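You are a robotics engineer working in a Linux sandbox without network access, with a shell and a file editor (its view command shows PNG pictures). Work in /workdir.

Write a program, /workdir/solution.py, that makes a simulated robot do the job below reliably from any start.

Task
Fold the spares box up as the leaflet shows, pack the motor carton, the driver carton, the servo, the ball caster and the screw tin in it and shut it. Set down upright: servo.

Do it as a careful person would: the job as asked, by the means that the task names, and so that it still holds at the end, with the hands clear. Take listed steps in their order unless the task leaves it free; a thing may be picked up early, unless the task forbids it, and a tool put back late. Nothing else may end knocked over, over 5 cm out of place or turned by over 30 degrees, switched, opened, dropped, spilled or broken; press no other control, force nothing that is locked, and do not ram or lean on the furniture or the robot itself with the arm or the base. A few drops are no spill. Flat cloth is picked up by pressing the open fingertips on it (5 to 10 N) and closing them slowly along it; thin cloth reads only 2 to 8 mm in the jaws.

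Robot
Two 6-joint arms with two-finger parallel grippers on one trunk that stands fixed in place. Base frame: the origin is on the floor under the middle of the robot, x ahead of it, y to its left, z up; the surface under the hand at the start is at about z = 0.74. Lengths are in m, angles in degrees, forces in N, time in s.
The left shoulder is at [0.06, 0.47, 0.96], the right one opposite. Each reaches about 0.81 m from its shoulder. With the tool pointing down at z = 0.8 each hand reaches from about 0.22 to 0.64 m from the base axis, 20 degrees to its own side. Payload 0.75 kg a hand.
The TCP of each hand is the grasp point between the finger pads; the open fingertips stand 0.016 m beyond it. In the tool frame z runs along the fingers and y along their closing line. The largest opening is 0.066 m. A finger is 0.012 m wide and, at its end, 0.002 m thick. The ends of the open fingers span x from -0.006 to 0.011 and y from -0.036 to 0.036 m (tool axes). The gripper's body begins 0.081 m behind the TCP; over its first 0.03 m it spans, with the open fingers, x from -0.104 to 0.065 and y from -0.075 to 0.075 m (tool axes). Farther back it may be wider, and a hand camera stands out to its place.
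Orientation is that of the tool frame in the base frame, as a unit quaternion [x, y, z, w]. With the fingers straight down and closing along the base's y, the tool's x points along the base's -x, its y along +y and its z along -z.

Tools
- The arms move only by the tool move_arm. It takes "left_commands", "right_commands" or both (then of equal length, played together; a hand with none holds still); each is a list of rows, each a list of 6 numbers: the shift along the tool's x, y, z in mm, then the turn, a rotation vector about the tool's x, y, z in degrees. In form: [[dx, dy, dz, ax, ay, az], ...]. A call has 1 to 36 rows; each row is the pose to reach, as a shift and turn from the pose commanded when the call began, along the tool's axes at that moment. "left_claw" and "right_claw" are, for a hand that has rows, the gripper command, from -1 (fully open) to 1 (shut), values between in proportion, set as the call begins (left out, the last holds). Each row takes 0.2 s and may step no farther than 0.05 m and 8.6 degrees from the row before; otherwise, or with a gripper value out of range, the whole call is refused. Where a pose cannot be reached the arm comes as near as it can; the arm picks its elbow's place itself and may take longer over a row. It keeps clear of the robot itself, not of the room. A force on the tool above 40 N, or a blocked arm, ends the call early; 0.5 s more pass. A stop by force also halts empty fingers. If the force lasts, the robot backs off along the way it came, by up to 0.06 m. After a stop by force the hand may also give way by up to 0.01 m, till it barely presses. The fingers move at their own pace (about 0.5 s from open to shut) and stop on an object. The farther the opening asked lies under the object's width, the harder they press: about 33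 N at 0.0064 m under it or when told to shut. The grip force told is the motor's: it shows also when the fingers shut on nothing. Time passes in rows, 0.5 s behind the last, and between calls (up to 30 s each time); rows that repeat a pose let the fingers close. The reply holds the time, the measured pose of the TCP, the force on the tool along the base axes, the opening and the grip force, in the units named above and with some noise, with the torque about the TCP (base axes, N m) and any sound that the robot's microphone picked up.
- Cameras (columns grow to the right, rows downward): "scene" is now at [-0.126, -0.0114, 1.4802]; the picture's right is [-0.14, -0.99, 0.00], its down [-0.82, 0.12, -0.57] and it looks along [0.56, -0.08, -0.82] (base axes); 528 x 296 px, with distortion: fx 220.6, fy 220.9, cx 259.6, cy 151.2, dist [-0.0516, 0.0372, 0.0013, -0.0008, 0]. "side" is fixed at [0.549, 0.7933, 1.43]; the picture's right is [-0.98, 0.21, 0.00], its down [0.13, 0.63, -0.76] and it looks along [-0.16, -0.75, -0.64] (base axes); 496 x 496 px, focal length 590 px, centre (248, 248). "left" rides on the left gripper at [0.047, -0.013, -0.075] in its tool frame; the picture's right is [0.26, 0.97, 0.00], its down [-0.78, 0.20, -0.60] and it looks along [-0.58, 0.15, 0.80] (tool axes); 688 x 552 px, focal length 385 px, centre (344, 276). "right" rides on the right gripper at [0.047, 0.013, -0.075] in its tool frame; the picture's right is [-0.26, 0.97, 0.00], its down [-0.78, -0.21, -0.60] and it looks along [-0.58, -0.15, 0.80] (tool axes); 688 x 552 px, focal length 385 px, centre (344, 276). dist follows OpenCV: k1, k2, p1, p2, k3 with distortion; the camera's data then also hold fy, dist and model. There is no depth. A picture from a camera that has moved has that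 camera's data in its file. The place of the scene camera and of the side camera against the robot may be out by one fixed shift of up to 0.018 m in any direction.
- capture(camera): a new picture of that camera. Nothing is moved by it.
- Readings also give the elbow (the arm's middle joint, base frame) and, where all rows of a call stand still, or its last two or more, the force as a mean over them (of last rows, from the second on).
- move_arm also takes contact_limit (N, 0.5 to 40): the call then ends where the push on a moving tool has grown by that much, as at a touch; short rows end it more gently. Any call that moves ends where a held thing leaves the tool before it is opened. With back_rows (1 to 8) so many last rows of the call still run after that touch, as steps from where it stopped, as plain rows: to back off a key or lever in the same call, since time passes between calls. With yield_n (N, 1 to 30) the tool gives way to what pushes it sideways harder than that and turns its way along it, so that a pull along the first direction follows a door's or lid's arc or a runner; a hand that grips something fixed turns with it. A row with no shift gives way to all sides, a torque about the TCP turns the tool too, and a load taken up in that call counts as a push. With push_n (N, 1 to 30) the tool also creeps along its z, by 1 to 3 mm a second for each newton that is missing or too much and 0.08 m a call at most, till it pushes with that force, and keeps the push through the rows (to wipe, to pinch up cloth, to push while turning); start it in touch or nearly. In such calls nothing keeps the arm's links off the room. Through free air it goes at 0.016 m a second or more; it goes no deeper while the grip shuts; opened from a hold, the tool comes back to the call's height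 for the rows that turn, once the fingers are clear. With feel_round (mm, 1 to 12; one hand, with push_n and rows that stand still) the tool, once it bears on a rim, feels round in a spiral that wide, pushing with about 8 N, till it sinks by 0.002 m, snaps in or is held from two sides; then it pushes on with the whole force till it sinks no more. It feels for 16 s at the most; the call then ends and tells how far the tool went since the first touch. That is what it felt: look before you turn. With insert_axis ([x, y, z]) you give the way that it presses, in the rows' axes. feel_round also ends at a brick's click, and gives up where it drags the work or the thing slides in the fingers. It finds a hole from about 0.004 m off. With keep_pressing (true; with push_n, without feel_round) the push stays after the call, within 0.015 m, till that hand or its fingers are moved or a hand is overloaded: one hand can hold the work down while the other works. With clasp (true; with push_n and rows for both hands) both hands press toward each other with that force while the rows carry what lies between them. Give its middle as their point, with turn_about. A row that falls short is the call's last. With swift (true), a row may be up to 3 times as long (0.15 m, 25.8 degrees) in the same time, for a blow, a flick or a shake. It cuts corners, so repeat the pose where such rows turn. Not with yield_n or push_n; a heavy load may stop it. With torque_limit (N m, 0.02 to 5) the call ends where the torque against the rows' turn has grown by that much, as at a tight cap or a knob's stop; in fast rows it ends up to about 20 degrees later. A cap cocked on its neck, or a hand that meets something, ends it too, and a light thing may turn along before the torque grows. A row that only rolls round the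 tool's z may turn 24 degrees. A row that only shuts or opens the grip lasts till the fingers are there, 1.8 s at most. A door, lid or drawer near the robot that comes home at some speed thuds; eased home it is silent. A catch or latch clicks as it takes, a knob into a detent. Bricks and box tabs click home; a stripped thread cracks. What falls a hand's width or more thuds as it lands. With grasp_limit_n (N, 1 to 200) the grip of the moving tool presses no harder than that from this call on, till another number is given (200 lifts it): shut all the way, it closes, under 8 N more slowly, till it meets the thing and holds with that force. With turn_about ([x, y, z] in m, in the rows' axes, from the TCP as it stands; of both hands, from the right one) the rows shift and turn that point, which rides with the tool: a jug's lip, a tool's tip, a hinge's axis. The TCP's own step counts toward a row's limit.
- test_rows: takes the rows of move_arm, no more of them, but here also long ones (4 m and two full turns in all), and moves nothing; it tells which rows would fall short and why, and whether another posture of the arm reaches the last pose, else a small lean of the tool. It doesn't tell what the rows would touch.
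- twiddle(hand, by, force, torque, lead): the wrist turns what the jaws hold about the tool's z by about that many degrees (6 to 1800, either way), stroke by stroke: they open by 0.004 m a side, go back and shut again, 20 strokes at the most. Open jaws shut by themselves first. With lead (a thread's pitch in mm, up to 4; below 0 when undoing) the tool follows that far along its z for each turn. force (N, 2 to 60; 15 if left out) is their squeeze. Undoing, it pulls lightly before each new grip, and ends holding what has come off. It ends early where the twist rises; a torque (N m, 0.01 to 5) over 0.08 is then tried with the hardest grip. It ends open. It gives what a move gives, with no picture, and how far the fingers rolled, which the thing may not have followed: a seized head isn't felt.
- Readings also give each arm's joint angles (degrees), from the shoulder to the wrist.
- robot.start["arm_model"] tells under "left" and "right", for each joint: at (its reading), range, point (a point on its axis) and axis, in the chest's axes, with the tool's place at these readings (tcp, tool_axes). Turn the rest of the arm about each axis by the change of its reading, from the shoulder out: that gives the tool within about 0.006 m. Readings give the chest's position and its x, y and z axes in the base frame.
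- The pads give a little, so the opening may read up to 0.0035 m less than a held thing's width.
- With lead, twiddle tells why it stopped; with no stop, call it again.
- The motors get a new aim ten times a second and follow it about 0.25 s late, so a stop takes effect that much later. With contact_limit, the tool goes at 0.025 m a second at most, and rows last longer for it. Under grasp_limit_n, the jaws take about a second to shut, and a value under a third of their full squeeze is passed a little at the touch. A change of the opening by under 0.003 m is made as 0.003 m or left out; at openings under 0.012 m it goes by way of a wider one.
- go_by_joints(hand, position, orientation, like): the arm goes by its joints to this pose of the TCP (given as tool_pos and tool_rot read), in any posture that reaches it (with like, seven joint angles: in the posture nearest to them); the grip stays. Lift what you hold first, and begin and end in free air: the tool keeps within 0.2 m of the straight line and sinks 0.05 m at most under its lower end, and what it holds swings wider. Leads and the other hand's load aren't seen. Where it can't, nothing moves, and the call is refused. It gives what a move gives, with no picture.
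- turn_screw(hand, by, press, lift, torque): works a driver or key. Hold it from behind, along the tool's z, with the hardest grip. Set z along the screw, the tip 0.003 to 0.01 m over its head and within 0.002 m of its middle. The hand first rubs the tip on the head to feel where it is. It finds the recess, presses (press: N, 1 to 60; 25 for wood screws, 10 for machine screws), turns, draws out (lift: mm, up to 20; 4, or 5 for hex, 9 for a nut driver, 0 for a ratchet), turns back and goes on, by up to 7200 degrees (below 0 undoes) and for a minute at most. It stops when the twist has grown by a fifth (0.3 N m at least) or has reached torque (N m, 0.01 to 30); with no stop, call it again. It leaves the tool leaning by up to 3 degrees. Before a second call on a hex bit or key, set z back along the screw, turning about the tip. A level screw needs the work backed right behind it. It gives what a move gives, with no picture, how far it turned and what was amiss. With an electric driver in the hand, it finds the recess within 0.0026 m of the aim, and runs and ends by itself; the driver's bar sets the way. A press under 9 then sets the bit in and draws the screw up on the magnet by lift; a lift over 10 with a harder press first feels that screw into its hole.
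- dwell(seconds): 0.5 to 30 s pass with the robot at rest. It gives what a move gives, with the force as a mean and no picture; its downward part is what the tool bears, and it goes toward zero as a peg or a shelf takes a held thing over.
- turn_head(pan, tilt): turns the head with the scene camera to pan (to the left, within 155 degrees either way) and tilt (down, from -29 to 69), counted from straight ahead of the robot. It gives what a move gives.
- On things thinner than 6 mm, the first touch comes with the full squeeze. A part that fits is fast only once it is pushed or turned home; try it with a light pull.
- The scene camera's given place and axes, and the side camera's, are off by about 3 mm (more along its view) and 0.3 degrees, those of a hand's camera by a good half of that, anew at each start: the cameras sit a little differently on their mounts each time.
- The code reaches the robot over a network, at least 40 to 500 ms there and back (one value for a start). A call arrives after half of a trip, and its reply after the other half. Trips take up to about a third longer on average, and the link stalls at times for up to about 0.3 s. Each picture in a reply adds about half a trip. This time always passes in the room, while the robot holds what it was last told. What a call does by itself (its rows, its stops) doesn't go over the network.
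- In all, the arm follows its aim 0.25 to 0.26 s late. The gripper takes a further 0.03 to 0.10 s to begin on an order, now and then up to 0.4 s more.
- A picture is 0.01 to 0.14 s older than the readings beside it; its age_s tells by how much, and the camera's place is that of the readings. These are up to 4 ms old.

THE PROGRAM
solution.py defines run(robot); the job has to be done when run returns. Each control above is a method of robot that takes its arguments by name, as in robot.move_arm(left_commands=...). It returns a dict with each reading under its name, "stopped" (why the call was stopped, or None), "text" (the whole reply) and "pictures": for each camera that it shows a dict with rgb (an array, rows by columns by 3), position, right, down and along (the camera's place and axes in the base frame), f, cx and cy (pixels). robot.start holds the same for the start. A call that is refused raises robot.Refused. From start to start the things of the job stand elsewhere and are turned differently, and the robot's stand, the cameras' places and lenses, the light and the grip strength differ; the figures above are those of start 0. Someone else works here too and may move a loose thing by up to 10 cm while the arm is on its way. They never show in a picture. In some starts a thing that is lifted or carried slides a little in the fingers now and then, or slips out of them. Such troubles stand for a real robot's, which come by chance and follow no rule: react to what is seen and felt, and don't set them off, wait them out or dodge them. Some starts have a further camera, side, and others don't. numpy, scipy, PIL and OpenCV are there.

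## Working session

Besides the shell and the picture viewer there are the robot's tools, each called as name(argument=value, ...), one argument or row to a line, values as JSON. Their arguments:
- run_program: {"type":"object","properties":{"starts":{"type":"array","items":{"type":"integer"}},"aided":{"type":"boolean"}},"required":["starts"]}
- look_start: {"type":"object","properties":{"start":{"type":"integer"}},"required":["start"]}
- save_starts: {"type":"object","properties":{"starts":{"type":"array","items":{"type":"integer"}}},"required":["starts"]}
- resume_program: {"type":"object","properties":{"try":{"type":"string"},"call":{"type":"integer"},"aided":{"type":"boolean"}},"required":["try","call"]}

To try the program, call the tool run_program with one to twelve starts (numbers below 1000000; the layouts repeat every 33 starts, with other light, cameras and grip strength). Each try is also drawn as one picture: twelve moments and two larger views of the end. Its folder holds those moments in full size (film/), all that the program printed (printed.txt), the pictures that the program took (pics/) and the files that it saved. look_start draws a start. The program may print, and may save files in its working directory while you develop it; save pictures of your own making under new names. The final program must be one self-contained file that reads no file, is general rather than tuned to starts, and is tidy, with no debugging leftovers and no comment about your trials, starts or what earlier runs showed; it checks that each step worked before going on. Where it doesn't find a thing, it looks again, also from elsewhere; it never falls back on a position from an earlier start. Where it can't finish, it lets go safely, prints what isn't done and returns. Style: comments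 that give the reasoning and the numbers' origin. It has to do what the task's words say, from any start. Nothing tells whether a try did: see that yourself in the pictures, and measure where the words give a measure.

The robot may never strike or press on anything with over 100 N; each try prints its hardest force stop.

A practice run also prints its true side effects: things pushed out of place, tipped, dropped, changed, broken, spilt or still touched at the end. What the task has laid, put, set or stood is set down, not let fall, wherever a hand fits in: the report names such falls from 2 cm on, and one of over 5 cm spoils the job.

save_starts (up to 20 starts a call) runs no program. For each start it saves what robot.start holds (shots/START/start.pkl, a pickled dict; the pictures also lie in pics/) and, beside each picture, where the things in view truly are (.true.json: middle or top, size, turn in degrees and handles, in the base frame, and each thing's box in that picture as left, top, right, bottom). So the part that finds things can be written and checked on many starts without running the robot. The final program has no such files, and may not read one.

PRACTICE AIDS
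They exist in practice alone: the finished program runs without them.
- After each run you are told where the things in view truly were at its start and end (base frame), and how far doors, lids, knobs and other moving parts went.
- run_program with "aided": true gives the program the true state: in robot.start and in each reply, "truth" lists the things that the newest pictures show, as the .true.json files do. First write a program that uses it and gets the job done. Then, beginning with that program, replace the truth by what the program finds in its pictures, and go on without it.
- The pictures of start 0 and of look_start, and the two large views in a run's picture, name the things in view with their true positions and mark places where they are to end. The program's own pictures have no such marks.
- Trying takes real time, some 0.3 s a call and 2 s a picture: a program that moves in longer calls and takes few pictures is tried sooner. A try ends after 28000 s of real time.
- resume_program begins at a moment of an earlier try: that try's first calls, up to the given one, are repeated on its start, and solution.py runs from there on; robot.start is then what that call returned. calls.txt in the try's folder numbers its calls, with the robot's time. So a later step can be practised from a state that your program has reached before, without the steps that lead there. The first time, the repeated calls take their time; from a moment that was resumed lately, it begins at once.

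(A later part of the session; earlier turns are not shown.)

```bash
cd /workdir; sed -n '/def soak/,/# -------- the lid.s creases/p' solution.py
```

```text
    def soak(self, seconds=SOAK):
        self.take(self.robot.dwell(seconds=seconds))

    def drag(self, places):
        """Press the open fingertips on the flat blank's middle and lead it through these poses."""
        hand, arm, push = "left", self.arms["left"], -UP * 7
        out = apply(self.box, [0, 0.035, 0]) - arm.shoulder
        out = self.box[:3, :3].T @ unit(out * (1, 1, 0))
        middle = [0, 35 if self.angles["side", FAR] < 45 else 15, CARD]
        for back in (0, 15, 30, 45):
            T = self.at(middle, np.tan(back * DEG) * out - Z, np.cross(Z, out))
            poses = [B @ inv(self.box) @ T for B in places]
            if all(self.reaches(hand, shifted(P, UP * 0.04)) for P in [T, *poses]):
                break
        self.come(hand, shifted(T, UP * 0.01), OPEN)
        self.follow(hand, [T], step=0.004, push=push)
        self.follow(hand, poses, step=0.015, push=push, hold=2, onward=True)
        short = (poses[-1] - arm.now)[:3, 3] * (1, 1, 0)        # the table's friction holds it back
        self.follow(hand, [shifted(poses[-1], np.clip(short, -0.015, 0.015))], push=push, onward=True)
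        self.box = places[-1]

    def haul(self, place):
        """Take a standing side wall between the pads, which squares the box to them, and slide it.

        False if no wall stands yet, or no hand reaches it.
        """
        goal = on_table(*place)
        for hand, s, tilt in product(HANDS, (FAR, NEAR), (0, 30, 55)):
            wall = fold({("side", s): max(self.angles["side", s], 78)})["side", s]
            side = self.arms[hand].side
            T = self.at(apply(wall, [112 * s, 20 * side, CARD / 2]),
                        -s * wall[:3, 0] - np.tan(tilt * DEG) * side * V, side * -s * wall[:3, 2])
            if self.angles["side", s] > 65 and all(self.reaches(hand, B @ inv(self.box) @ shifted(T, UP * z))
                                                   for B in (self.box, goal) for z in (0, 0.06)):
                self.come(hand, T, 0.05)
                self.grip(hand, 0, rows=4)
                self.carry(hand, place)
                self.grip(hand, 0.024)
                return True
        return False

    # -------- side walls and ears

    def raise_ear(self, s):
        """Bend the rear ear up from flat, so that there is something to take hold of.

        One finger holds the side wall down, the other presses on the ear's edge, and the hand rolls
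        about the first. At 8 N the pad takes the edge along to 44 degrees without buckling the card.
        """
        hand, arm, side = "left", self.arms["left"], -s
        slant = 2.8 / 62.7      # the outer finger reaches down beside the card
        T = self.at([115.5 * s, 65.5, CARD], -Z - slant * V, side * V, fingertip(-side, OPEN))
        self.come(hand, shifted(T, UP * 0.011), OPEN)
        self.settle(hand, shifted(T, UP * 0.007))
        self.follow(hand, [T], step=0.004, push=-UP * 4)
        self.grip(hand, 0, rows=6, grasp_limit_n=5)
        self.follow(hand, [T], step=0.004, push=-UP * 14)
        self.grip(hand, 0, grasp_limit_n=8)
        pivot = apply(arm.now, fingertip(-side, arm.width))
        turns = [about(arm.now, pivot, self.box[:3, 0], a) for a in np.r_[np.arange(1, 8), np.linspace(8, 44, 8)]]
        self.follow(hand, turns, step=0.004, push=-UP * 14)
        self.follow(hand, [shifted(arm.now, UP * 0.004)], hold=0)
        self.follow(hand, [shifted(arm.now, UP * 0.008)], width=OPEN, grasp_limit_n=FULL)
        self.rise(hand)

    def tip_side(self, s):
        """Take the raised rear ear by its edges and tip the side wall up with it. Returns where it should rest."""
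        hand, arm, start = "left", self.arms["left"], self.angles["side", s]
        middle = self.spot(("ear", s, REAR), [115.5 * s, 98.5, CARD / 2])
        T = self.at([*middle[:2], 4.5], -Z, U)
        self.come(hand, shifted(T, UP * 0.011), 0.058)
        self.settle(hand, T)
        # A wall that is already partly up may stand up between the closing jaws. They stop
        # short of clamping it, which would swing the whole blank round by the ear's angle.
        self.grip(hand, 0.013, rows=4)
        start, roll = (start, 54) if arm.width > 0.025 else (70, 40)     # until the hand's body nears the table
        self.roll(hand, (91.5 * s, 0), -s * V, roll, 9, push=-UP * 3)
        self.soak(SOAK if start > 10 else 1)
        # It is led back to where it rests; all the way if the wall has got between the jaws.
        back = min(0.45 * (start + roll) + 3, roll) if arm.width > 0.02 else roll
        self.roll(hand, (91.5 * s, 0), s * V, back, 4, step=0.008)
        self.grip(hand, 0.056)
        self.follow(hand, [shifted(arm.now, -arm.now[:3, 2] * 0.06)])
        return rest(start + roll)

    def crease_side(self, s, place):
        """Close the jaws on the side wall, which stands it up, and lay it over 47 degrees beyond that."""
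        hand = "left"
        edge = self.spot(("side", s), [137.5 * s, 0, 0])[0]
        middle = s * max(91.5, abs(edge) + 7 - 33)      # the outer finger comes down 7 mm beside its edge
        T = self.at([middle, 0, CARD], -Z, U)
        self.come(hand, shifted(T, UP * 0.011), OPEN)
        self.follow(hand, [T], step=0.004, push=-UP * 3)
        self.grip(hand, 0, rows=5)
        self.carry(hand, place)
        self.roll(hand, (middle, 0), -s * V, 47, 9, push=-UP * 5)
        self.soak(30)
        self.roll(hand, (middle, 0), s * V, 50, 7, step=0.008)
        self.grip(hand, 0.04)
        self.rise(hand)

    def hold_ear(self, s, e, side, angle):
        """Tool pose with that ear between the pads; the wrist has the ear's whole turn before it."""
        frame = fold({("side", s): side, ("ear", s, e): angle})["ear", s, e]
        return self.at(apply(frame, [117.5 * s, 111.5 * e, CARD / 2]), -s * frame[:3, 0], -e * frame[:3, 2])

    def crease_ear(self, s, e):
        """Clamp the ear of a standing side wall and turn it in with the wrist, to 142 degrees, from
        where it springs back to 80. True if it has stayed between the pads."""
        hand, side, start = "left", max(self.angles["side", s], 78), self.angles["ear", s, e]
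        self.come(hand, self.hold_ear(s, e, side, start), 0.05, check=False)
        self.grip(hand, 0, rows=4)
        if self.arms[hand].width < 0.001:
            self.rise(hand)
            return False
        # The wall is stood upright on the way, or the ear's lower edge would run into the floor.
        self.follow(hand, [self.hold_ear(s, e, np.interp(a, [start, start + 40], [side, 87]), a)
                           for a in np.linspace(start, 142, 22)], step=0.008)
        held = self.arms[hand].width > 0.001
        self.soak()
        self.follow(hand, [self.hold_ear(s, e, np.interp(a, [80, 142], [side, 87]), a)
                           for a in np.linspace(142, 80, 9)], step=0.01)
        self.grip(hand, 0.024)
        self.rise(hand)
        return held

    # -------- front wall

    def tip_front(self):
        """Hold the box by an ear and tip it over its front edge: the table bends the front wall up."""
        hand, ear = "left", ("ear", NEAR, REAR)
        self.come(hand, self.hold_ear(NEAR, REAR, self.angles["side", NEAR], self.angles[ear]), 0.04)
        self.grip(hand, 0)
        self.follow(hand, [self.hold_ear(NEAR, REAR, 88, 90)], step=0.005)
        self.roll(hand, (0, -76.5), U, 60, 11, step=0.015)
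        self.soak()
        self.roll(hand, (0, -76.5), -U, 60, 11, step=0.02)
        self.grip(hand, 0.024)
        self.rise(hand)

    def hold_side(self, place):
        """Take the near side wall and keep it upright, as a stop for the front wall, and the box down."""
        wall = fold({("side", NEAR): 88.5})["side", NEAR]

        def grasp(out=0):
            return self.at(apply(wall, [-106, 28, CARD / 2 - out]), wall[:3, 0] - 0.5 * V, wall[:3, 2])

        self.come("left", grasp(4), 0.036)
        self.grip("left", 0)
        self.box = on_table(*place)
        self.follow("left", [grasp()], step=0.01)
        self.settle("left", grasp())
        self.follow("left", [grasp()], push=-UP * 7)

    def roll_front(self):
        """The upper finger turns the inner wall over while the lower one backs the front wall.

        Each stage gives the angles of front wall, rim and inner wall, and the hand's tilt. Of three
        creases in a row, the one with the longest lever gives first, so the front wall leads.
        """
        hand = "right"
        start = [self.angles[n] for n in ("front", "rim", "inner")]

        def upper(angles, tilt, width, reach=35, back=0):
            """The upper fingertip on the inner wall (43.2 mm wide), `reach` mm from its crease."""
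            edge = apply(fold(dict(zip(("front", "rim", "inner"), angles)))["inner"], [-20, -171.7, 0])
            slope = max(110 - tilt, sum(angles))
            reach = np.interp(sum(angles), [50, 90], [28, reach])
            tip = edge + (43.2 - reach) * np.array([0, np.cos(slope * DEG), -np.sin(slope * DEG)]) - back * V
            return self.at(tip, lean(0, -tilt), V, fingertip(1, width))

        def ahead(*stages):
            """A wall that has sprung back from an earlier attempt is past the first stages."""
            return [upper(*stage) for stage in stages if sum(stage[0]) > sum(start) + 4]

        # The jaws open only when the wall is high enough for the lower finger to clear the table.
        if sum(start) < 66:
            self.come(hand, upper(start, 38, 0, back=14), 0, check=False)
            self.follow(hand, [upper(start, 38, 0), *ahead(((35, 7, 6), 38, 0)), upper((50, 11, 9), 38, 0)], step=0.008)
            self.follow(hand, [upper((50, 11, 9), 38, 0.044)], hold=2, relax=False, onward=True)
            self.follow(hand, ahead(((58, 15, 12), 38, 0.044), ((65, 20, 15), 38, 0.044)),
                        step=0.008, width=0.044, onward=True)
        else:
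            self.come(hand, upper(start, 38, 0.044, back=14), 0.044, check=False)
            self.follow(hand, [upper(start, 38, 0.044)], step=0.008)
        push = self.press(hand, ahead(*[(angles, tilt, 0.044) for angles, tilt in (
            ((71, 24, 19), 40), ((77, 28, 23), 42), ((81, 33, 27), 44), ((84, 37, 30), 44), ((86, 42, 36), 34),
            ((87, 48, 42), 25), ((88, 52, 46), 21), ((88, 56, 50), 19))]), self.box[:3, :3] @ (0, 2, -1))
        push = self.press(hand, [upper(angles, 16, 0.034, reach) for angles, reach in (
            ((88, 60, 54), 28), ((88, 66, 60), 30), ((88, 72, 66), 32))], push, width=0.034)
        self.press(hand, [upper((88, 72, 66), tilt, 0.034, 32) for tilt in (8, 0)], push)

    def squeeze_front(self):
        """Reach down past the inner wall's edge, where the lever is longest, and shut the jaws.

        If they stall, the hand pulls as well. True once the wall is as thin as it should be.
        """
        hand = "right"
        for pull in (0, 6, 12):
            push = self.press(hand, [self.at([-20, -63, z], -Z, V) for z in (18, 12, 7, 5)], (0, 0, -3), width=0.033)
            # The outer pad may stick on the front wall; then the push has to grow till it slides.
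            for _ in range(4):
                if self.where(hand)[2] > 6:
                    push = self.press(hand, [self.at([-20, -63, 2], -Z, V)], push)
            self.follow(hand, [self.at([-20, -73, 5], -Z, V)] * 3, width=0, hold=3,
                        push=self.box[:3, :3] @ (0, -pull, np.clip(push[2], -10, -5)), firm=False, onward=True)
            if self.arms[hand].width < FRONT_WALL:
                return True
        return False

    def lock_tabs(self):
        """The squeezed wall has its tabs over the slots. Rolling the hand inwards shears it: the
        inner pad takes the inner half down, and the tabs click in at about 10 degrees."""
        hand = "right"
        # The arm is nearly stretched, so the wrist stays where it is and the box slides instead.
        poses = [self.at([-20, -73 - WRIST * 1000 * a * DEG, 10], lean(0, a), V) for a in range(0, 17, 4)]
        if self.where(hand)[2] < 7:     # on the floor, the inner finger could not sink
            self.grip(hand, 0.013)
            self.follow(hand, poses[:1])
            self.grip(hand, 0)
        self.grip("left", 0.024)
        self.away("left")
        for _ in range(3):
            self.grip(hand, 0, grasp_limit_n=FULL)
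            self.follow(hand, poses, step=0.008, hold=2, push=-UP * 4, firm=False, onward=True)
            self.grip(hand, 0, grasp_limit_n=5)     # on the way back the pads have to slide
            self.follow(hand, poses[::-1], step=0.015, push=-UP * 2, firm=False, onward=True)
            if self.locked:
                break

    def leave_front(self):
        """A wall that springs open between the pads would be lifted along, so they open wide."""
        self.follow("right", [self.arms["right"].now], width=OPEN, hold=4, grasp_limit_n=FULL)
        self.away("right")

    @property
    def locked(self):
        """Each of the front wall's two tabs clicks as it goes into its slot."""
        return self.clicks >= 2

    def take_front(self, hand, u=0, height=22):
        """Clamp the standing front wall from above. True if it is as thin as it should be."""
        self.come(hand, self.at([u, -73, height], -Z, V), 0.03)
        self.grip(hand, 0)
        return 2 * CARD / 1000 < self.arms[hand].width < FRONT_WALL

    # -------- the lid's creases
```

```bash
cd /workdir; ls; wc -l solution.py; head -c 1500 solution.py; diff <(cd v; cat src/*.py | wc -l) <(cd v; cat src_079/*.py | wc -l)
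```

```text
__pycache__
pics
runs
shots
solution.py
src
start0
v
2349 solution.py
"""Fold the spares box from its flat blank, pack the five things into it and shut it.

The arms' readings are some degrees off, so they are first calibrated by showing the flat blank to
the hands' cameras. From then on a model of the blank is fitted to the pictures after every step,
and a step is repeated until the pictures, the jaws' opening or a click show that it has worked.

The card springs back by about half of each bend. So every crease is bent well past its place and
held there for a while, until it stays by itself. The order is the leaflet's: side walls, ears,
front wall, contents, lid. The lid's creases are only prepared early, while the box is still empty
and may be tipped.

Poses are 4 x 4 matrices in the base frame, in metres. Places on the box are in the box's frame,
in millimetres. Angles are in degrees unless they are multiplied by DEG.
"""
import re
from collections import namedtuple
from functools import partial
from itertools import islice, product, tee

import cv2
import numpy as np
from scipy.spatial.transform import Rotation as Rot

HANDS = ("left", "right")
TABLE = 0.74            # height of the table top, as the task gives it
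UP = np.array([0.0, 0.0, 1.0])
DEG = np.pi / 180


class GiveUp(Exception):
    """A step could not be done, even after trying again."""


class Upset(Exception):
    """Something unexpected has happened: let go, look again and start the step anew."""


# ---------------------------------------------------------------- geometry

1c1
< 0
---
> 2391cat: 'src/*.py': No such file or directory
```

```bash
cd /workdir; ls src v | head -150; diff -r src v/src_079 && echo same; cp solution.py v/solution_079.py
```

```text
src:
a_head.py
b_arm.py
c_box.py
d_see.py
e_watch.py
f_fold.py
g_items.py
h_job.py

v:
__pycache__
a.png
avg.npy
avg.py
b.png
brief.sh
build.py
cal.pkl
cal.py
cal2.py
cal3.py
cal4.py
cal5.py
cal6.py
cast.pkl
chk.py
col.py
crop.py
dev.py
dry.py
e.py
ed.py
err15.pkl
err_048_start20.pkl
err_048_start25.pkl
err_048_start30.pkl
exp.py
fing.py
flat.py
g.py
h_job_old.txt
harness.py
kin.py
last.sh
lay.py
lint.py
m.py
sab.py
show.py
show_avg.py
side.py
solution_073.py
solution_077.py
src_069
src_070
src_072
src_076
src_077
src_079
stiff.py
sum.sh
sv.pkl
t_aside.py
t_bias.py
t_cal.py
t_cal2.py
t_cal3.py
t_cast.py
t_cast2.py
t_cast3.py
t_cast4.py
t_conf.py
t_conf2.py
t_cov.py
t_crop.py
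t_design.py
t_dry.py
t_edge.py
t_edge2.py
t_ev.py
t_ev2.py
t_find.py
t_find2.py
t_find3.py
t_front.py
t_gr.py
t_ground.py
t_hand.py
t_in.py
t_items0.py
t_items1.py
t_items2.py
t_items3.py
t_last.py
t_leaf.py
t_lid.py
t_lie.py
t_lie2.py
t_lie3.py
t_lie4.py
t_lock.py
t_look.py
t_look2.py
t_mark.py
t_mount.py
t_p2.py
t_p3.py
t_plain.py
t_plan.py
t_plan2.py
t_pose.py
t_r2.py
t_reach.py
t_right.py
t_right2.py
t_slot.py
t_sv.py
t_sv2.py
t_sv3.py
t_sv4.py
t_sv5.py
t_sv6.py
t_sv7.py
t_tip.py
t_track.py
t_views.py
t_wb.py
tile.py
topple.py
x2.py
x3.py
same
```

run_program(
  starts=[1041,1042,1043,1044,1045,1046,1047,1048,1049,1050,1051,1052],
)

```text
start 1041: the program ran to its end; ended at 1441 s after 823 calls; force stops 0; side effects: none; picture: runs/079_start1041/film.png
truly, at the start (base frame, m): spares box middle [0.361, 0.179, 0.741], turned -15.0 degrees; motor carton middle [0.62, -0.043, 0.755], turned 139.0 degrees; spares box inside top [0.361, 0.181, 0.743], turned -15.0 degrees; driver carton middle [0.498, -0.17, 0.749], turned -142.0 degrees; servo middle [0.476, -0.041, 0.755], turned -92.0 degrees; ball caster middle [0.348, -0.122, 0.751], turned 136.0 degrees; screw tin middle [0.268, -0.06, 0.75], turned 48.0 degrees; red plug middle [0.281, -0.23, 0.746], turned -90.0 degrees; red lead middle [0.405, -0.232, 0.743]; orange plug middle [0.281, -0.275, 0.746], turned -90.0 degrees; orange lead middle [0.405, -0.277, 0.743]; yellow plug middle [0.281, -0.32, 0.746], turned -90.0 degrees; spares box inner wall middle [0.321, 0.034, 0.741], turned to 0.0 degrees (shut 90.0, open 0.0); yellow lead middle [0.405, -0.322, 0.743]; spares box left front ear middle [0.224, 0.111, 0.741], turned to -0.0 degrees (shut 90.0, open 0.0); spares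 box wall top middle [0.328, 0.058, 0.741], turned to -0.0 degrees (shut 90.0, open 0.0)
truly, at the end (base frame, m): spares box middle [0.361, -0.005, 0.741], turned -1.0 degrees; motor carton middle [0.413, -0.002, 0.758], turned -91.0 degrees; spares box inside top [0.361, -0.003, 0.743], turned -1.0 degrees; driver carton middle [0.314, -0.029, 0.752], turned -91.0 degrees; servo middle [0.367, -0.028, 0.758], turned -91.0 degrees; ball caster middle [0.368, 0.036, 0.754], turned 119.0 degrees; screw tin middle [0.314, 0.032, 0.753], turned 62.0 degrees; green plug middle [0.281, -0.365, 0.746], turned -90.0 degrees; green lead middle [0.405, -0.367, 0.743]; yellow plug middle [0.281, -0.32, 0.746], turned -90.0 degrees; yellow lead middle [0.405, -0.322, 0.743]; orange plug middle [0.281, -0.275, 0.746], turned -90.0 degrees; orange lead middle [0.405, -0.277, 0.743]; green plug middle [0.529, -0.365, 0.746], turned -90.0 degrees; yellow plug middle [0.529, -0.32, 0.746], turned -90.0 degrees; red plug middle [0.281, -0.23, 0.746], turned -90.0 degrees
truly, parts that move: spares box inner wall turns from 90 (shut) to 0 (open) degrees: 0 at the start, 0 to 109.9 on the way, 94.8 at the end; spares box left front ear turns from 90 (shut) to 0 (open) degrees: -0 at the start, -1.3 to 142.3 on the way, 89.6 at the end; spares box wall top turns from 90 (shut) to 0 (open) degrees: -0 at the start, -0.2 to 97.1 on the way, 85.7 at the end; spares box left lid wing turns from 90 (shut) to 0 (open) degrees: 0 at the start, -0.1 to 144.9 on the way, 87.5 at the end; spares box lid flap turns from 90 (shut) to 0 (open) degrees: 0 at the start, -14.4 to 104.3 on the way, 85.1 at the end; spares box lid turns from 90 (shut) to 0 (open) degrees: 0 at the start, -4 to 93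 on the way, 93 at the end; spares box left back ear turns from 90 (shut) to 0 (open) degrees: 0 at the start, 0 to 142.3 on the way, 89.9 at the end; spares box back wall turns from 90 (shut) to 0 (open) degrees: -0 at the start, -5.7 to 90.6 on the way, 87.5 at the end

start 1042: the program ran to its end; ended at 1570 s after 857 calls; force stops 1, the hardest at 40 N; side effects: none; picture: runs/079_start1042/film.png
truly, at the start (base frame, m): spares box middle [0.426, 0.165, 0.741], turned 8.0 degrees; motor carton middle [0.581, -0.086, 0.755], turned -58.0 degrees; spares box inside top [0.426, 0.167, 0.743], turned 8.0 degrees; driver carton middle [0.472, -0.176, 0.749], turned 147.0 degrees; servo middle [0.413, -0.071, 0.755], turned -164.0 degrees; ball caster middle [0.349, -0.119, 0.751], turned -99.0 degrees; screw tin middle [0.269, -0.057, 0.75], turned 94.0 degrees; red lead middle [0.405, -0.232, 0.743]; orange lead middle [0.405, -0.277, 0.743]; red plug middle [0.281, -0.23, 0.746], turned -90.0 degrees; spares box left side middle [0.313, 0.15, 0.741], turned to 0.0 degrees (shut 90.0, open 0.0); orange plug middle [0.281, -0.275, 0.746], turned -90.0 degrees; yellow lead middle [0.405, -0.322, 0.743]; red plug middle [0.529, -0.23, 0.746], turned -90.0 degrees; spares box left front ear middle [0.327, 0.049, 0.741], turned to -0.0 degrees (shut 90.0, open 0.0); spares box left back ear middle [0.3, 0.248, 0.741], turned to 0.0 degrees (shut 90.0, open 0.0)
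truly, at the end (base frame, m): spares box middle [0.366, -0.003, 0.741], turned 0.0 degrees; motor carton middle [0.418, 0.005, 0.758], turned 91.0 degrees; spares box inside top [0.366, -0.002, 0.743], turned 0.0 degrees; driver carton middle [0.32, -0.024, 0.752], turned -90.0 degrees; servo middle [0.371, -0.024, 0.758], turned -90.0 degrees; ball caster middle [0.372, 0.04, 0.754], turned -89.0 degrees; screw tin middle [0.32, 0.037, 0.753], turned 108.0 degrees; green plug middle [0.281, -0.365, 0.746], turned -90.0 degrees; green lead middle [0.405, -0.367, 0.743]; yellow plug middle [0.281, -0.32, 0.746], turned -90.0 degrees; yellow lead middle [0.405, -0.322, 0.743]; orange plug middle [0.281, -0.275, 0.746], turned -90.0 degrees; green plug middle [0.529, -0.365, 0.746], turned -90.0 degrees; orange lead middle [0.405, -0.277, 0.743]; yellow plug middle [0.529, -0.32, 0.746], turned -90.0 degrees; red plug middle [0.281, -0.23, 0.746], turned -90.0 degrees
truly, parts that move: spares box left side turns from 90 (shut) to 0 (open) degrees: 0 at the start, -0.1 to 130.4 on the way, 89.1 at the end; spares box left front ear turns from 90 (shut) to 0 (open) degrees: -0 at the start, -1.5 to 142.1 on the way, 89.6 at the end; spares box left back ear turns from 90 (shut) to 0 (open) degrees: 0 at the start, 0 to 142.1 on the way, 89.3 at the end; spares box lid flap turns from 90 (shut) to 0 (open) degrees: 0 at the start, -13.8 to 108.2 on the way, 85 at the end; spares box left lid wing turns from 90 (shut) to 0 (open) degrees: 0 at the start, 0 to 143.1 on the way, 87.5 at the end; spares box lid turns from 90 (shut) to 0 (open) degrees: 0 at the start, -1.1 to 93 on the way, 93 at the end; spares box right lid wing turns from 90 (shut) to 0 (open) degrees: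 0 at the start, 0 to 144.5 on the way, 87.5 at the end; spares box back wall turns from 90 (shut) to 0 (open) degrees: -0 at the start, -2.8 to 90.6 on the way, 87.2 at the end
beginning the step anew: stopped in row 1 (left hand): the force on the tool passed its limit at 40 N (the readings are from after the stop); the commanded pose is now the measured one

start 1043: the program ran to its end; ended at 1381 s after 739 calls; force stops 0; side effects: none; picture: runs/079_start1043/film.png
truly, at the start (base frame, m): spares box middle [0.472, 0.04, 0.741], turned -3.0 degrees; motor carton middle [0.562, -0.17, 0.755], turned -73.0 degrees; spares box inside top [0.472, 0.042, 0.743], turned -3.0 degrees; driver carton middle [0.668, -0.192, 0.749], turned 0.0 degrees; servo middle [0.438, -0.186, 0.755], turned -21.0 degrees; ball caster middle [0.37, -0.187, 0.751], turned -179.0 degrees; screw tin middle [0.3, -0.182, 0.75], turned -163.0 degrees; spares box left side middle [0.358, 0.046, 0.741], turned to 0.0 degrees (shut 90.0, open 0.0); orange plug middle [0.331, -0.325, 0.746], turned -90.0 degrees; orange lead middle [0.455, -0.327, 0.743]; red plug middle [0.331, -0.28, 0.746], turned -90.0 degrees; red lead middle [0.455, -0.282, 0.743]; spares box left back ear middle [0.363, 0.145, 0.741], turned to 0.0 degrees (shut 90.0, open 0.0); yellow plug middle [0.331, -0.37, 0.746], turned -90.0 degrees; yellow lead middle [0.455, -0.372, 0.743]; green plug middle [0.331, -0.415, 0.746], turned -90.0 degrees
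truly, at the end (base frame, m): spares box middle [0.358, -0.003, 0.741], turned 0.0 degrees; motor carton middle [0.412, 0.005, 0.758], turned -91.0 degrees; spares box inside top [0.358, -0.001, 0.743], turned 0.0 degrees; driver carton middle [0.313, -0.023, 0.752], turned 90.0 degrees; servo middle [0.367, -0.025, 0.758], turned 91.0 degrees; ball caster middle [0.365, 0.037, 0.754], turned -174.0 degrees; screw tin middle [0.313, 0.035, 0.753], turned -164.0 degrees; green plug middle [0.331, -0.415, 0.746], turned -90.0 degrees; yellow plug middle [0.331, -0.37, 0.746], turned -90.0 degrees; green lead middle [0.455, -0.417, 0.743]; orange plug middle [0.331, -0.325, 0.746], turned -90.0 degrees; yellow lead middle [0.455, -0.372, 0.743]; orange lead middle [0.455, -0.327, 0.743]; red plug middle [0.331, -0.28, 0.746], turned -90.0 degrees; red lead middle [0.455, -0.282, 0.743]; green plug middle [0.579, -0.415, 0.746], turned -90.0 degrees
truly, parts that move: spares box left side turns from 90 (shut) to 0 (open) degrees: 0 at the start, -0.1 to 130.6 on the way, 89.1 at the end; spares box left back ear turns from 90 (shut) to 0 (open) degrees: 0 at the start, 0 to 142.4 on the way, 89.3 at the end; spares box lid flap turns from 90 (shut) to 0 (open) degrees: 0 at the start, -13.2 to 104.5 on the way, 85.2 at the end; spares box back wall turns from 90 (shut) to 0 (open) degrees: -0 at the start, -1.3 to 90.6 on the way, 87.2 at the end; spares box lid turns from 90 (shut) to 0 (open) degrees: 0 at the start, -6.7 to 92.9 on the way, 92.9 at the end; spares box left lid wing turns from 90 (shut) to 0 (open) degrees: 0 at the start, -0.1 to 143.2 on the way, 87.5 at the end; spares box right back ear turns from 90 (shut) to 0 (open) degrees: 0 at the start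, -3.5 to 141.6 on the way, 89.3 at the end; spares box right lid wing turns from 90 (shut) to 0 (open) degrees: 0 at the start, 0 to 146.6 on the way, 87.5 at the end

start 1044: the program ran to its end; ended at 1480 s after 836 calls; force stops 0; side effects: none; picture: runs/079_start1044/film.png
truly, at the start (base frame, m): spares box middle [0.366, 0.163, 0.741], turned -14.0 degrees; motor carton middle [0.488, -0.143, 0.755], turned 28.0 degrees; spares box inside top [0.367, 0.165, 0.743], turned -14.0 degrees; driver carton middle [0.544, -0.03, 0.749], turned -86.0 degrees; servo middle [0.455, -0.064, 0.755], turned -120.0 degrees; ball caster middle [0.373, -0.092, 0.751], turned 85.0 degrees; screw tin middle [0.292, -0.085, 0.75], turned -32.0 degrees; spares box back wall middle [0.39, 0.259, 0.741], turned to -0.0 degrees (shut 90.0, open 0.0); spares box left side middle [0.255, 0.19, 0.741], turned to 0.0 degrees (shut 90.0, open 0.0); spares box right side middle [0.477, 0.136, 0.741], turned to 0.0 degrees (shut 90.0, open 0.0); spares box left back ear middle [0.279, 0.286, 0.741], turned to 0.0 degrees (shut 90.0, open 0.0); spares box front wall middle [0.343, 0.066, 0.741], turned to -0.0 degrees (shut 90.0, open 0.0); spares box right back ear middle [0.5, 0.232, 0.741], turned to 0.0 degrees (shut 90.0, open 0.0); spares box wall top middle [0.336, 0.041, 0.741], turned to -0.0 degrees (shut 90.0, open 0.0); spares box lid middle [0.412, 0.351, 0.741], turned to 0.0 degrees (shut 90.0, open 0.0); spares box left front ear middle [0.231, 0.091, 0.741], turned to -0.0 degrees (shut 90.0, open 0.0)
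truly, at the end (base frame, m): spares box middle [0.363, -0.001, 0.741], turned 0.0 degrees; motor carton middle [0.414, 0.007, 0.758], turned 90.0 degrees; driver carton middle [0.318, -0.023, 0.752], turned -89.0 degrees; servo middle [0.369, -0.023, 0.758], turned -90.0 degrees; ball caster middle [0.37, 0.035, 0.754], turned 84.0 degrees; green plug middle [0.281, -0.365, 0.746], turned -90.0 degrees; green lead middle [0.405, -0.367, 0.743]; yellow plug middle [0.281, -0.32, 0.746], turned -90.0 degrees; yellow lead middle [0.405, -0.322, 0.743]; orange plug middle [0.281, -0.275, 0.746], turned -90.0 degrees; orange lead middle [0.405, -0.277, 0.743]; green plug middle [0.529, -0.365, 0.746], turned -90.0 degrees; yellow plug middle [0.529, -0.32, 0.746], turned -90.0 degrees; red plug middle [0.281, -0.23, 0.746], turned -90.0 degrees; red lead middle [0.405, -0.232, 0.743]; orange plug middle [0.529, -0.275, 0.746], turned -90.0 degrees
truly, parts that move: spares box back wall turns from 90 (shut) to 0 (open) degrees: -0 at the start, -1.5 to 90.6 on the way, 87.2 at the end; spares box left side turns from 90 (shut) to 0 (open) degrees: 0 at the start, -0.1 to 130.6 on the way, 89.2 at the end; spares box right side turns from 90 (shut) to 0 (open) degrees: 0 at the start, -0.1 to 130.9 on the way, 88.7 at the end; spares box left back ear turns from 90 (shut) to 0 (open) degrees: 0 at the start, 0 to 142.1 on the way, 89.4 at the end; spares box front wall turns from 90 (shut) to 0 (open) degrees: -0 at the start, -1.9 to 90.9 on the way, 89.4 at the end; spares box right back ear turns from 90 (shut) to 0 (open) degrees: 0 at the start, 0 to 142 on the way, 89.4 at the end; spares box wall top turns from 90 (shut) to 0 (open) degrees: -0 at the start,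 -0.2 to 96.6 on the way, 87.6 at the end; spares box lid turns from 90 (shut) to 0 (open) degrees: 0 at the start, -0.7 to 93.1 on the way, 93.1 at the end

start 1045: the program ran to its end; ended at 1489 s after 788 calls; force stops 0; side effects: none; picture: runs/079_start1045/film.png
truly, at the start (base frame, m): spares box middle [0.424, 0.088, 0.741], turned 15.0 degrees; motor carton middle [0.494, -0.147, 0.755], turned -127.0 degrees; spares box inside top [0.423, 0.089, 0.743], turned 15.0 degrees; driver carton middle [0.649, -0.164, 0.749], turned 96.0 degrees; servo middle [0.575, -0.14, 0.755], turned 173.0 degrees; ball caster middle [0.387, -0.184, 0.751], turned 55.0 degrees; screw tin middle [0.312, -0.142, 0.75], turned 90.0 degrees; spares box back wall middle [0.399, 0.184, 0.741], turned to -0.0 degrees (shut 90.0, open 0.0); spares box left side middle [0.313, 0.059, 0.741], turned to 0.0 degrees (shut 90.0, open 0.0); spares box left back ear middle [0.289, 0.154, 0.741], turned to 0.0 degrees (shut 90.0, open 0.0); spares box front wall middle [0.449, -0.008, 0.741], turned to -0.0 degrees (shut 90.0, open 0.0); spares box right side middle [0.534, 0.117, 0.741], turned to 0.0 degrees (shut 90.0, open 0.0); spares box right back ear middle [0.509, 0.212, 0.741], turned to 0.0 degrees (shut 90.0, open 0.0); spares box wall top middle [0.456, -0.033, 0.741], turned to -0.0 degrees (shut 90.0, open 0.0); spares box left front ear middle [0.339, -0.04, 0.741], turned to -0.0 degrees (shut 90.0, open 0.0); spares box lid middle [0.375, 0.275, 0.741], turned to 0.0 degrees (shut 90.0, open 0.0)
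truly, at the end (base frame, m): spares box middle [0.364, 0.0, 0.741], turned 0.0 degrees; motor carton middle [0.415, 0.003, 0.758], turned -89.0 degrees; spares box inside top [0.364, 0.002, 0.743], turned 0.0 degrees; driver carton middle [0.317, -0.023, 0.752], turned -90.0 degrees; servo middle [0.37, -0.02, 0.758], turned -92.0 degrees; ball caster middle [0.37, 0.039, 0.754], turned 48.0 degrees; screw tin middle [0.317, 0.037, 0.753], turned 90.0 degrees; green plug middle [0.331, -0.415, 0.746], turned -90.0 degrees; yellow plug middle [0.331, -0.37, 0.746], turned -90.0 degrees; green lead middle [0.455, -0.417, 0.743]; orange plug middle [0.331, -0.325, 0.746], turned -90.0 degrees; yellow lead middle [0.455, -0.372, 0.743]; orange lead middle [0.455, -0.327, 0.743]; red plug middle [0.331, -0.28, 0.746], turned -90.0 degrees; red lead middle [0.455, -0.282, 0.743]; green plug middle [0.579, -0.415, 0.746], turned -90.0 degrees
truly, parts that move: spares box back wall turns from 90 (shut) to 0 (open) degrees: -0 at the start, -2.3 to 90.6 on the way, 87.2 at the end; spares box left side turns from 90 (shut) to 0 (open) degrees: 0 at the start, -0.2 to 130.8 on the way, 89.1 at the end; spares box left back ear turns from 90 (shut) to 0 (open) degrees: 0 at the start, 0 to 142.2 on the way, 89.5 at the end; spares box front wall turns from 90 (shut) to 0 (open) degrees: -0 at the start, -1.9 to 91.3 on the way, 89.4 at the end; spares box right side turns from 90 (shut) to 0 (open) degrees: 0 at the start, -0.1 to 131.1 on the way, 88.7 at the end; spares box right back ear turns from 90 (shut) to 0 (open) degrees: 0 at the start, 0 to 141.9 on the way, 89.5 at the end; spares box wall top turns from 90 (shut) to 0 (open) degrees: -0 at the start, -0.1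 to 97.2 on the way, 85.3 at the end; spares box left front ear turns from 90 (shut) to 0 (open) degrees: -0 at the start, -0.7 to 141 on the way, 89.6 at the end

start 1046: the program ran to its end; ended at 2029 s after 888 calls; force stops 0; side effects: none; picture: runs/079_start1046/film.png
truly, at the start (base frame, m): spares box middle [0.367, 0.148, 0.741], turned -21.0 degrees; motor carton middle [0.544, -0.049, 0.755], turned 67.0 degrees; spares box inside top [0.368, 0.149, 0.743], turned -21.0 degrees; driver carton middle [0.455, -0.099, 0.749], turned -26.0 degrees; servo middle [0.589, -0.124, 0.755], turned 180.0 degrees; ball caster middle [0.281, -0.136, 0.751], turned 13.0 degrees; screw tin middle [0.291, -0.067, 0.75], turned 19.0 degrees; red plug middle [0.281, -0.23, 0.746], turned -90.0 degrees; orange plug middle [0.281, -0.275, 0.746], turned -90.0 degrees; spares box left side middle [0.261, 0.189, 0.741], turned to 0.0 degrees (shut 90.0, open 0.0); red lead middle [0.405, -0.232, 0.743]; spares box front wall middle [0.331, 0.055, 0.741], turned to -0.0 degrees (shut 90.0, open 0.0); spares box left front ear middle [0.224, 0.094, 0.741], turned to -0.0 degrees (shut 90.0, open 0.0); orange lead middle [0.405, -0.277, 0.743]; yellow plug middle [0.281, -0.32, 0.746], turned -90.0 degrees; spares box back wall middle [0.403, 0.24, 0.741], turned to -0.0 degrees (shut 90.0, open 0.0)
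truly, at the end (base frame, m): spares box middle [0.36, 0.0, 0.741], turned -1.0 degrees; motor carton middle [0.41, 0.004, 0.758], turned 89.0 degrees; spares box inside top [0.36, 0.001, 0.743], turned -1.0 degrees; driver carton middle [0.312, -0.022, 0.752], turned 90.0 degrees; servo middle [0.364, -0.021, 0.758], turned -92.0 degrees; ball caster middle [0.364, 0.037, 0.754], turned 6.0 degrees; screw tin middle [0.313, 0.037, 0.753], turned 33.0 degrees; green plug middle [0.281, -0.365, 0.746], turned -90.0 degrees; green lead middle [0.405, -0.367, 0.743]; yellow plug middle [0.281, -0.32, 0.746], turned -90.0 degrees; yellow lead middle [0.405, -0.322, 0.743]; orange plug middle [0.281, -0.275, 0.746], turned -90.0 degrees; orange lead middle [0.405, -0.277, 0.743]; green plug middle [0.529, -0.365, 0.746], turned -90.0 degrees; yellow plug middle [0.529, -0.32, 0.746], turned -90.0 degrees; red plug middle [0.281, -0.23, 0.746], turned -90.0 degrees
truly, parts that move: spares box left side turns from 90 (shut) to 0 (open) degrees: 0 at the start, -0.1 to 131.2 on the way, 88.7 at the end; spares box front wall turns from 90 (shut) to 0 (open) degrees: -0 at the start, -1.4 to 91.3 on the way, 89.4 at the end; spares box left front ear turns from 90 (shut) to 0 (open) degrees: -0 at the start, -1.3 to 141.4 on the way, 89.6 at the end; spares box back wall turns from 90 (shut) to 0 (open) degrees: -0 at the start, -8.8 to 90.6 on the way, 87.2 at the end; spares box left lid wing turns from 90 (shut) to 0 (open) degrees: 0 at the start, -0.2 to 146.2 on the way, 87.5 at the end; spares box lid flap turns from 90 (shut) to 0 (open) degrees: 0 at the start, -15.7 to 104.8 on the way, 85.1 at the end; spares box lid turns from 90 (shut) to 0 (open) degrees: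 0 at the start, -2.1 to 92.9 on the way, 92.9 at the end; spares box left back ear turns from 90 (shut) to 0 (open) degrees: 0 at the start, 0 to 141.7 on the way, 89.4 at the end

start 1047: the program ran to its end; ended at 1483 s after 839 calls; force stops 0; side effects: none; picture: runs/079_start1047/film.png
truly, at the start (base frame, m): spares box middle [0.39, 0.085, 0.741], turned 20.0 degrees; motor carton middle [0.489, -0.167, 0.755], turned 50.0 degrees; spares box inside top [0.39, 0.086, 0.743], turned 20.0 degrees; driver carton middle [0.38, -0.152, 0.749], turned 112.0 degrees; servo middle [0.608, -0.182, 0.755], turned -175.0 degrees; ball caster middle [0.369, -0.225, 0.751], turned -96.0 degrees; screw tin middle [0.275, -0.178, 0.75], turned -165.0 degrees; spares box left side middle [0.283, 0.046, 0.741], turned to 0.0 degrees (shut 90.0, open 0.0); spares box back wall middle [0.357, 0.178, 0.741], turned to -0.0 degrees (shut 90.0, open 0.0); spares box left back ear middle [0.25, 0.139, 0.741], turned to 0.0 degrees (shut 90.0, open 0.0); red lead middle [0.405, -0.282, 0.743]; red plug middle [0.281, -0.28, 0.746], turned -90.0 degrees; spares box front wall middle [0.424, -0.009, 0.741], turned to -0.0 degrees (shut 90.0, open 0.0); spares box left front ear middle [0.317, -0.05, 0.741], turned to -0.0 degrees (shut 90.0, open 0.0); orange lead middle [0.405, -0.327, 0.743]; orange plug middle [0.281, -0.325, 0.746], turned -90.0 degrees
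truly, at the end (base frame, m): spares box middle [0.359, -0.001, 0.741], turned 0.0 degrees; motor carton middle [0.413, 0.004, 0.758], turned 91.0 degrees; spares box inside top [0.359, 0.0, 0.743], turned 0.0 degrees; driver carton middle [0.314, -0.025, 0.752], turned 90.0 degrees; servo middle [0.368, -0.02, 0.758], turned -90.0 degrees; ball caster middle [0.367, 0.04, 0.754], turned -91.0 degrees; screw tin middle [0.314, 0.038, 0.753], turned -166.0 degrees; green plug middle [0.281, -0.415, 0.746], turned -90.0 degrees; green lead middle [0.405, -0.417, 0.743]; yellow plug middle [0.281, -0.37, 0.746], turned -90.0 degrees; yellow lead middle [0.405, -0.372, 0.743]; orange plug middle [0.281, -0.325, 0.746], turned -90.0 degrees; orange lead middle [0.405, -0.327, 0.743]; green plug middle [0.529, -0.415, 0.746], turned -90.0 degrees; red plug middle [0.281, -0.28, 0.746], turned -90.0 degrees; red lead middle [0.405, -0.282, 0.743]
truly, parts that move: spares box left side turns from 90 (shut) to 0 (open) degrees: 0 at the start, -0.1 to 130.4 on the way, 88.7 at the end; spares box back wall turns from 90 (shut) to 0 (open) degrees: -0 at the start, -1.2 to 90.6 on the way, 87.4 at the end; spares box left back ear turns from 90 (shut) to 0 (open) degrees: 0 at the start, 0 to 141.6 on the way, 89.4 at the end; spares box front wall turns from 90 (shut) to 0 (open) degrees: -0 at the start, -0.4 to 91.4 on the way, 89.4 at the end; spares box left front ear turns from 90 (shut) to 0 (open) degrees: -0 at the start, -1.3 to 142.7 on the way, 89.6 at the end; spares box lid flap turns from 90 (shut) to 0 (open) degrees: 0 at the start, -14.8 to 106.1 on the way, 84.7 at the end; spares box right lid wing turns from 90 (shut) to 0 (open) degrees: 0 at the start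, 0 to 146.5 on the way, 87.5 at the end; spares box lid turns from 90 (shut) to 0 (open) degrees: 0 at the start, -2.7 to 93.4 on the way, 93.4 at the end
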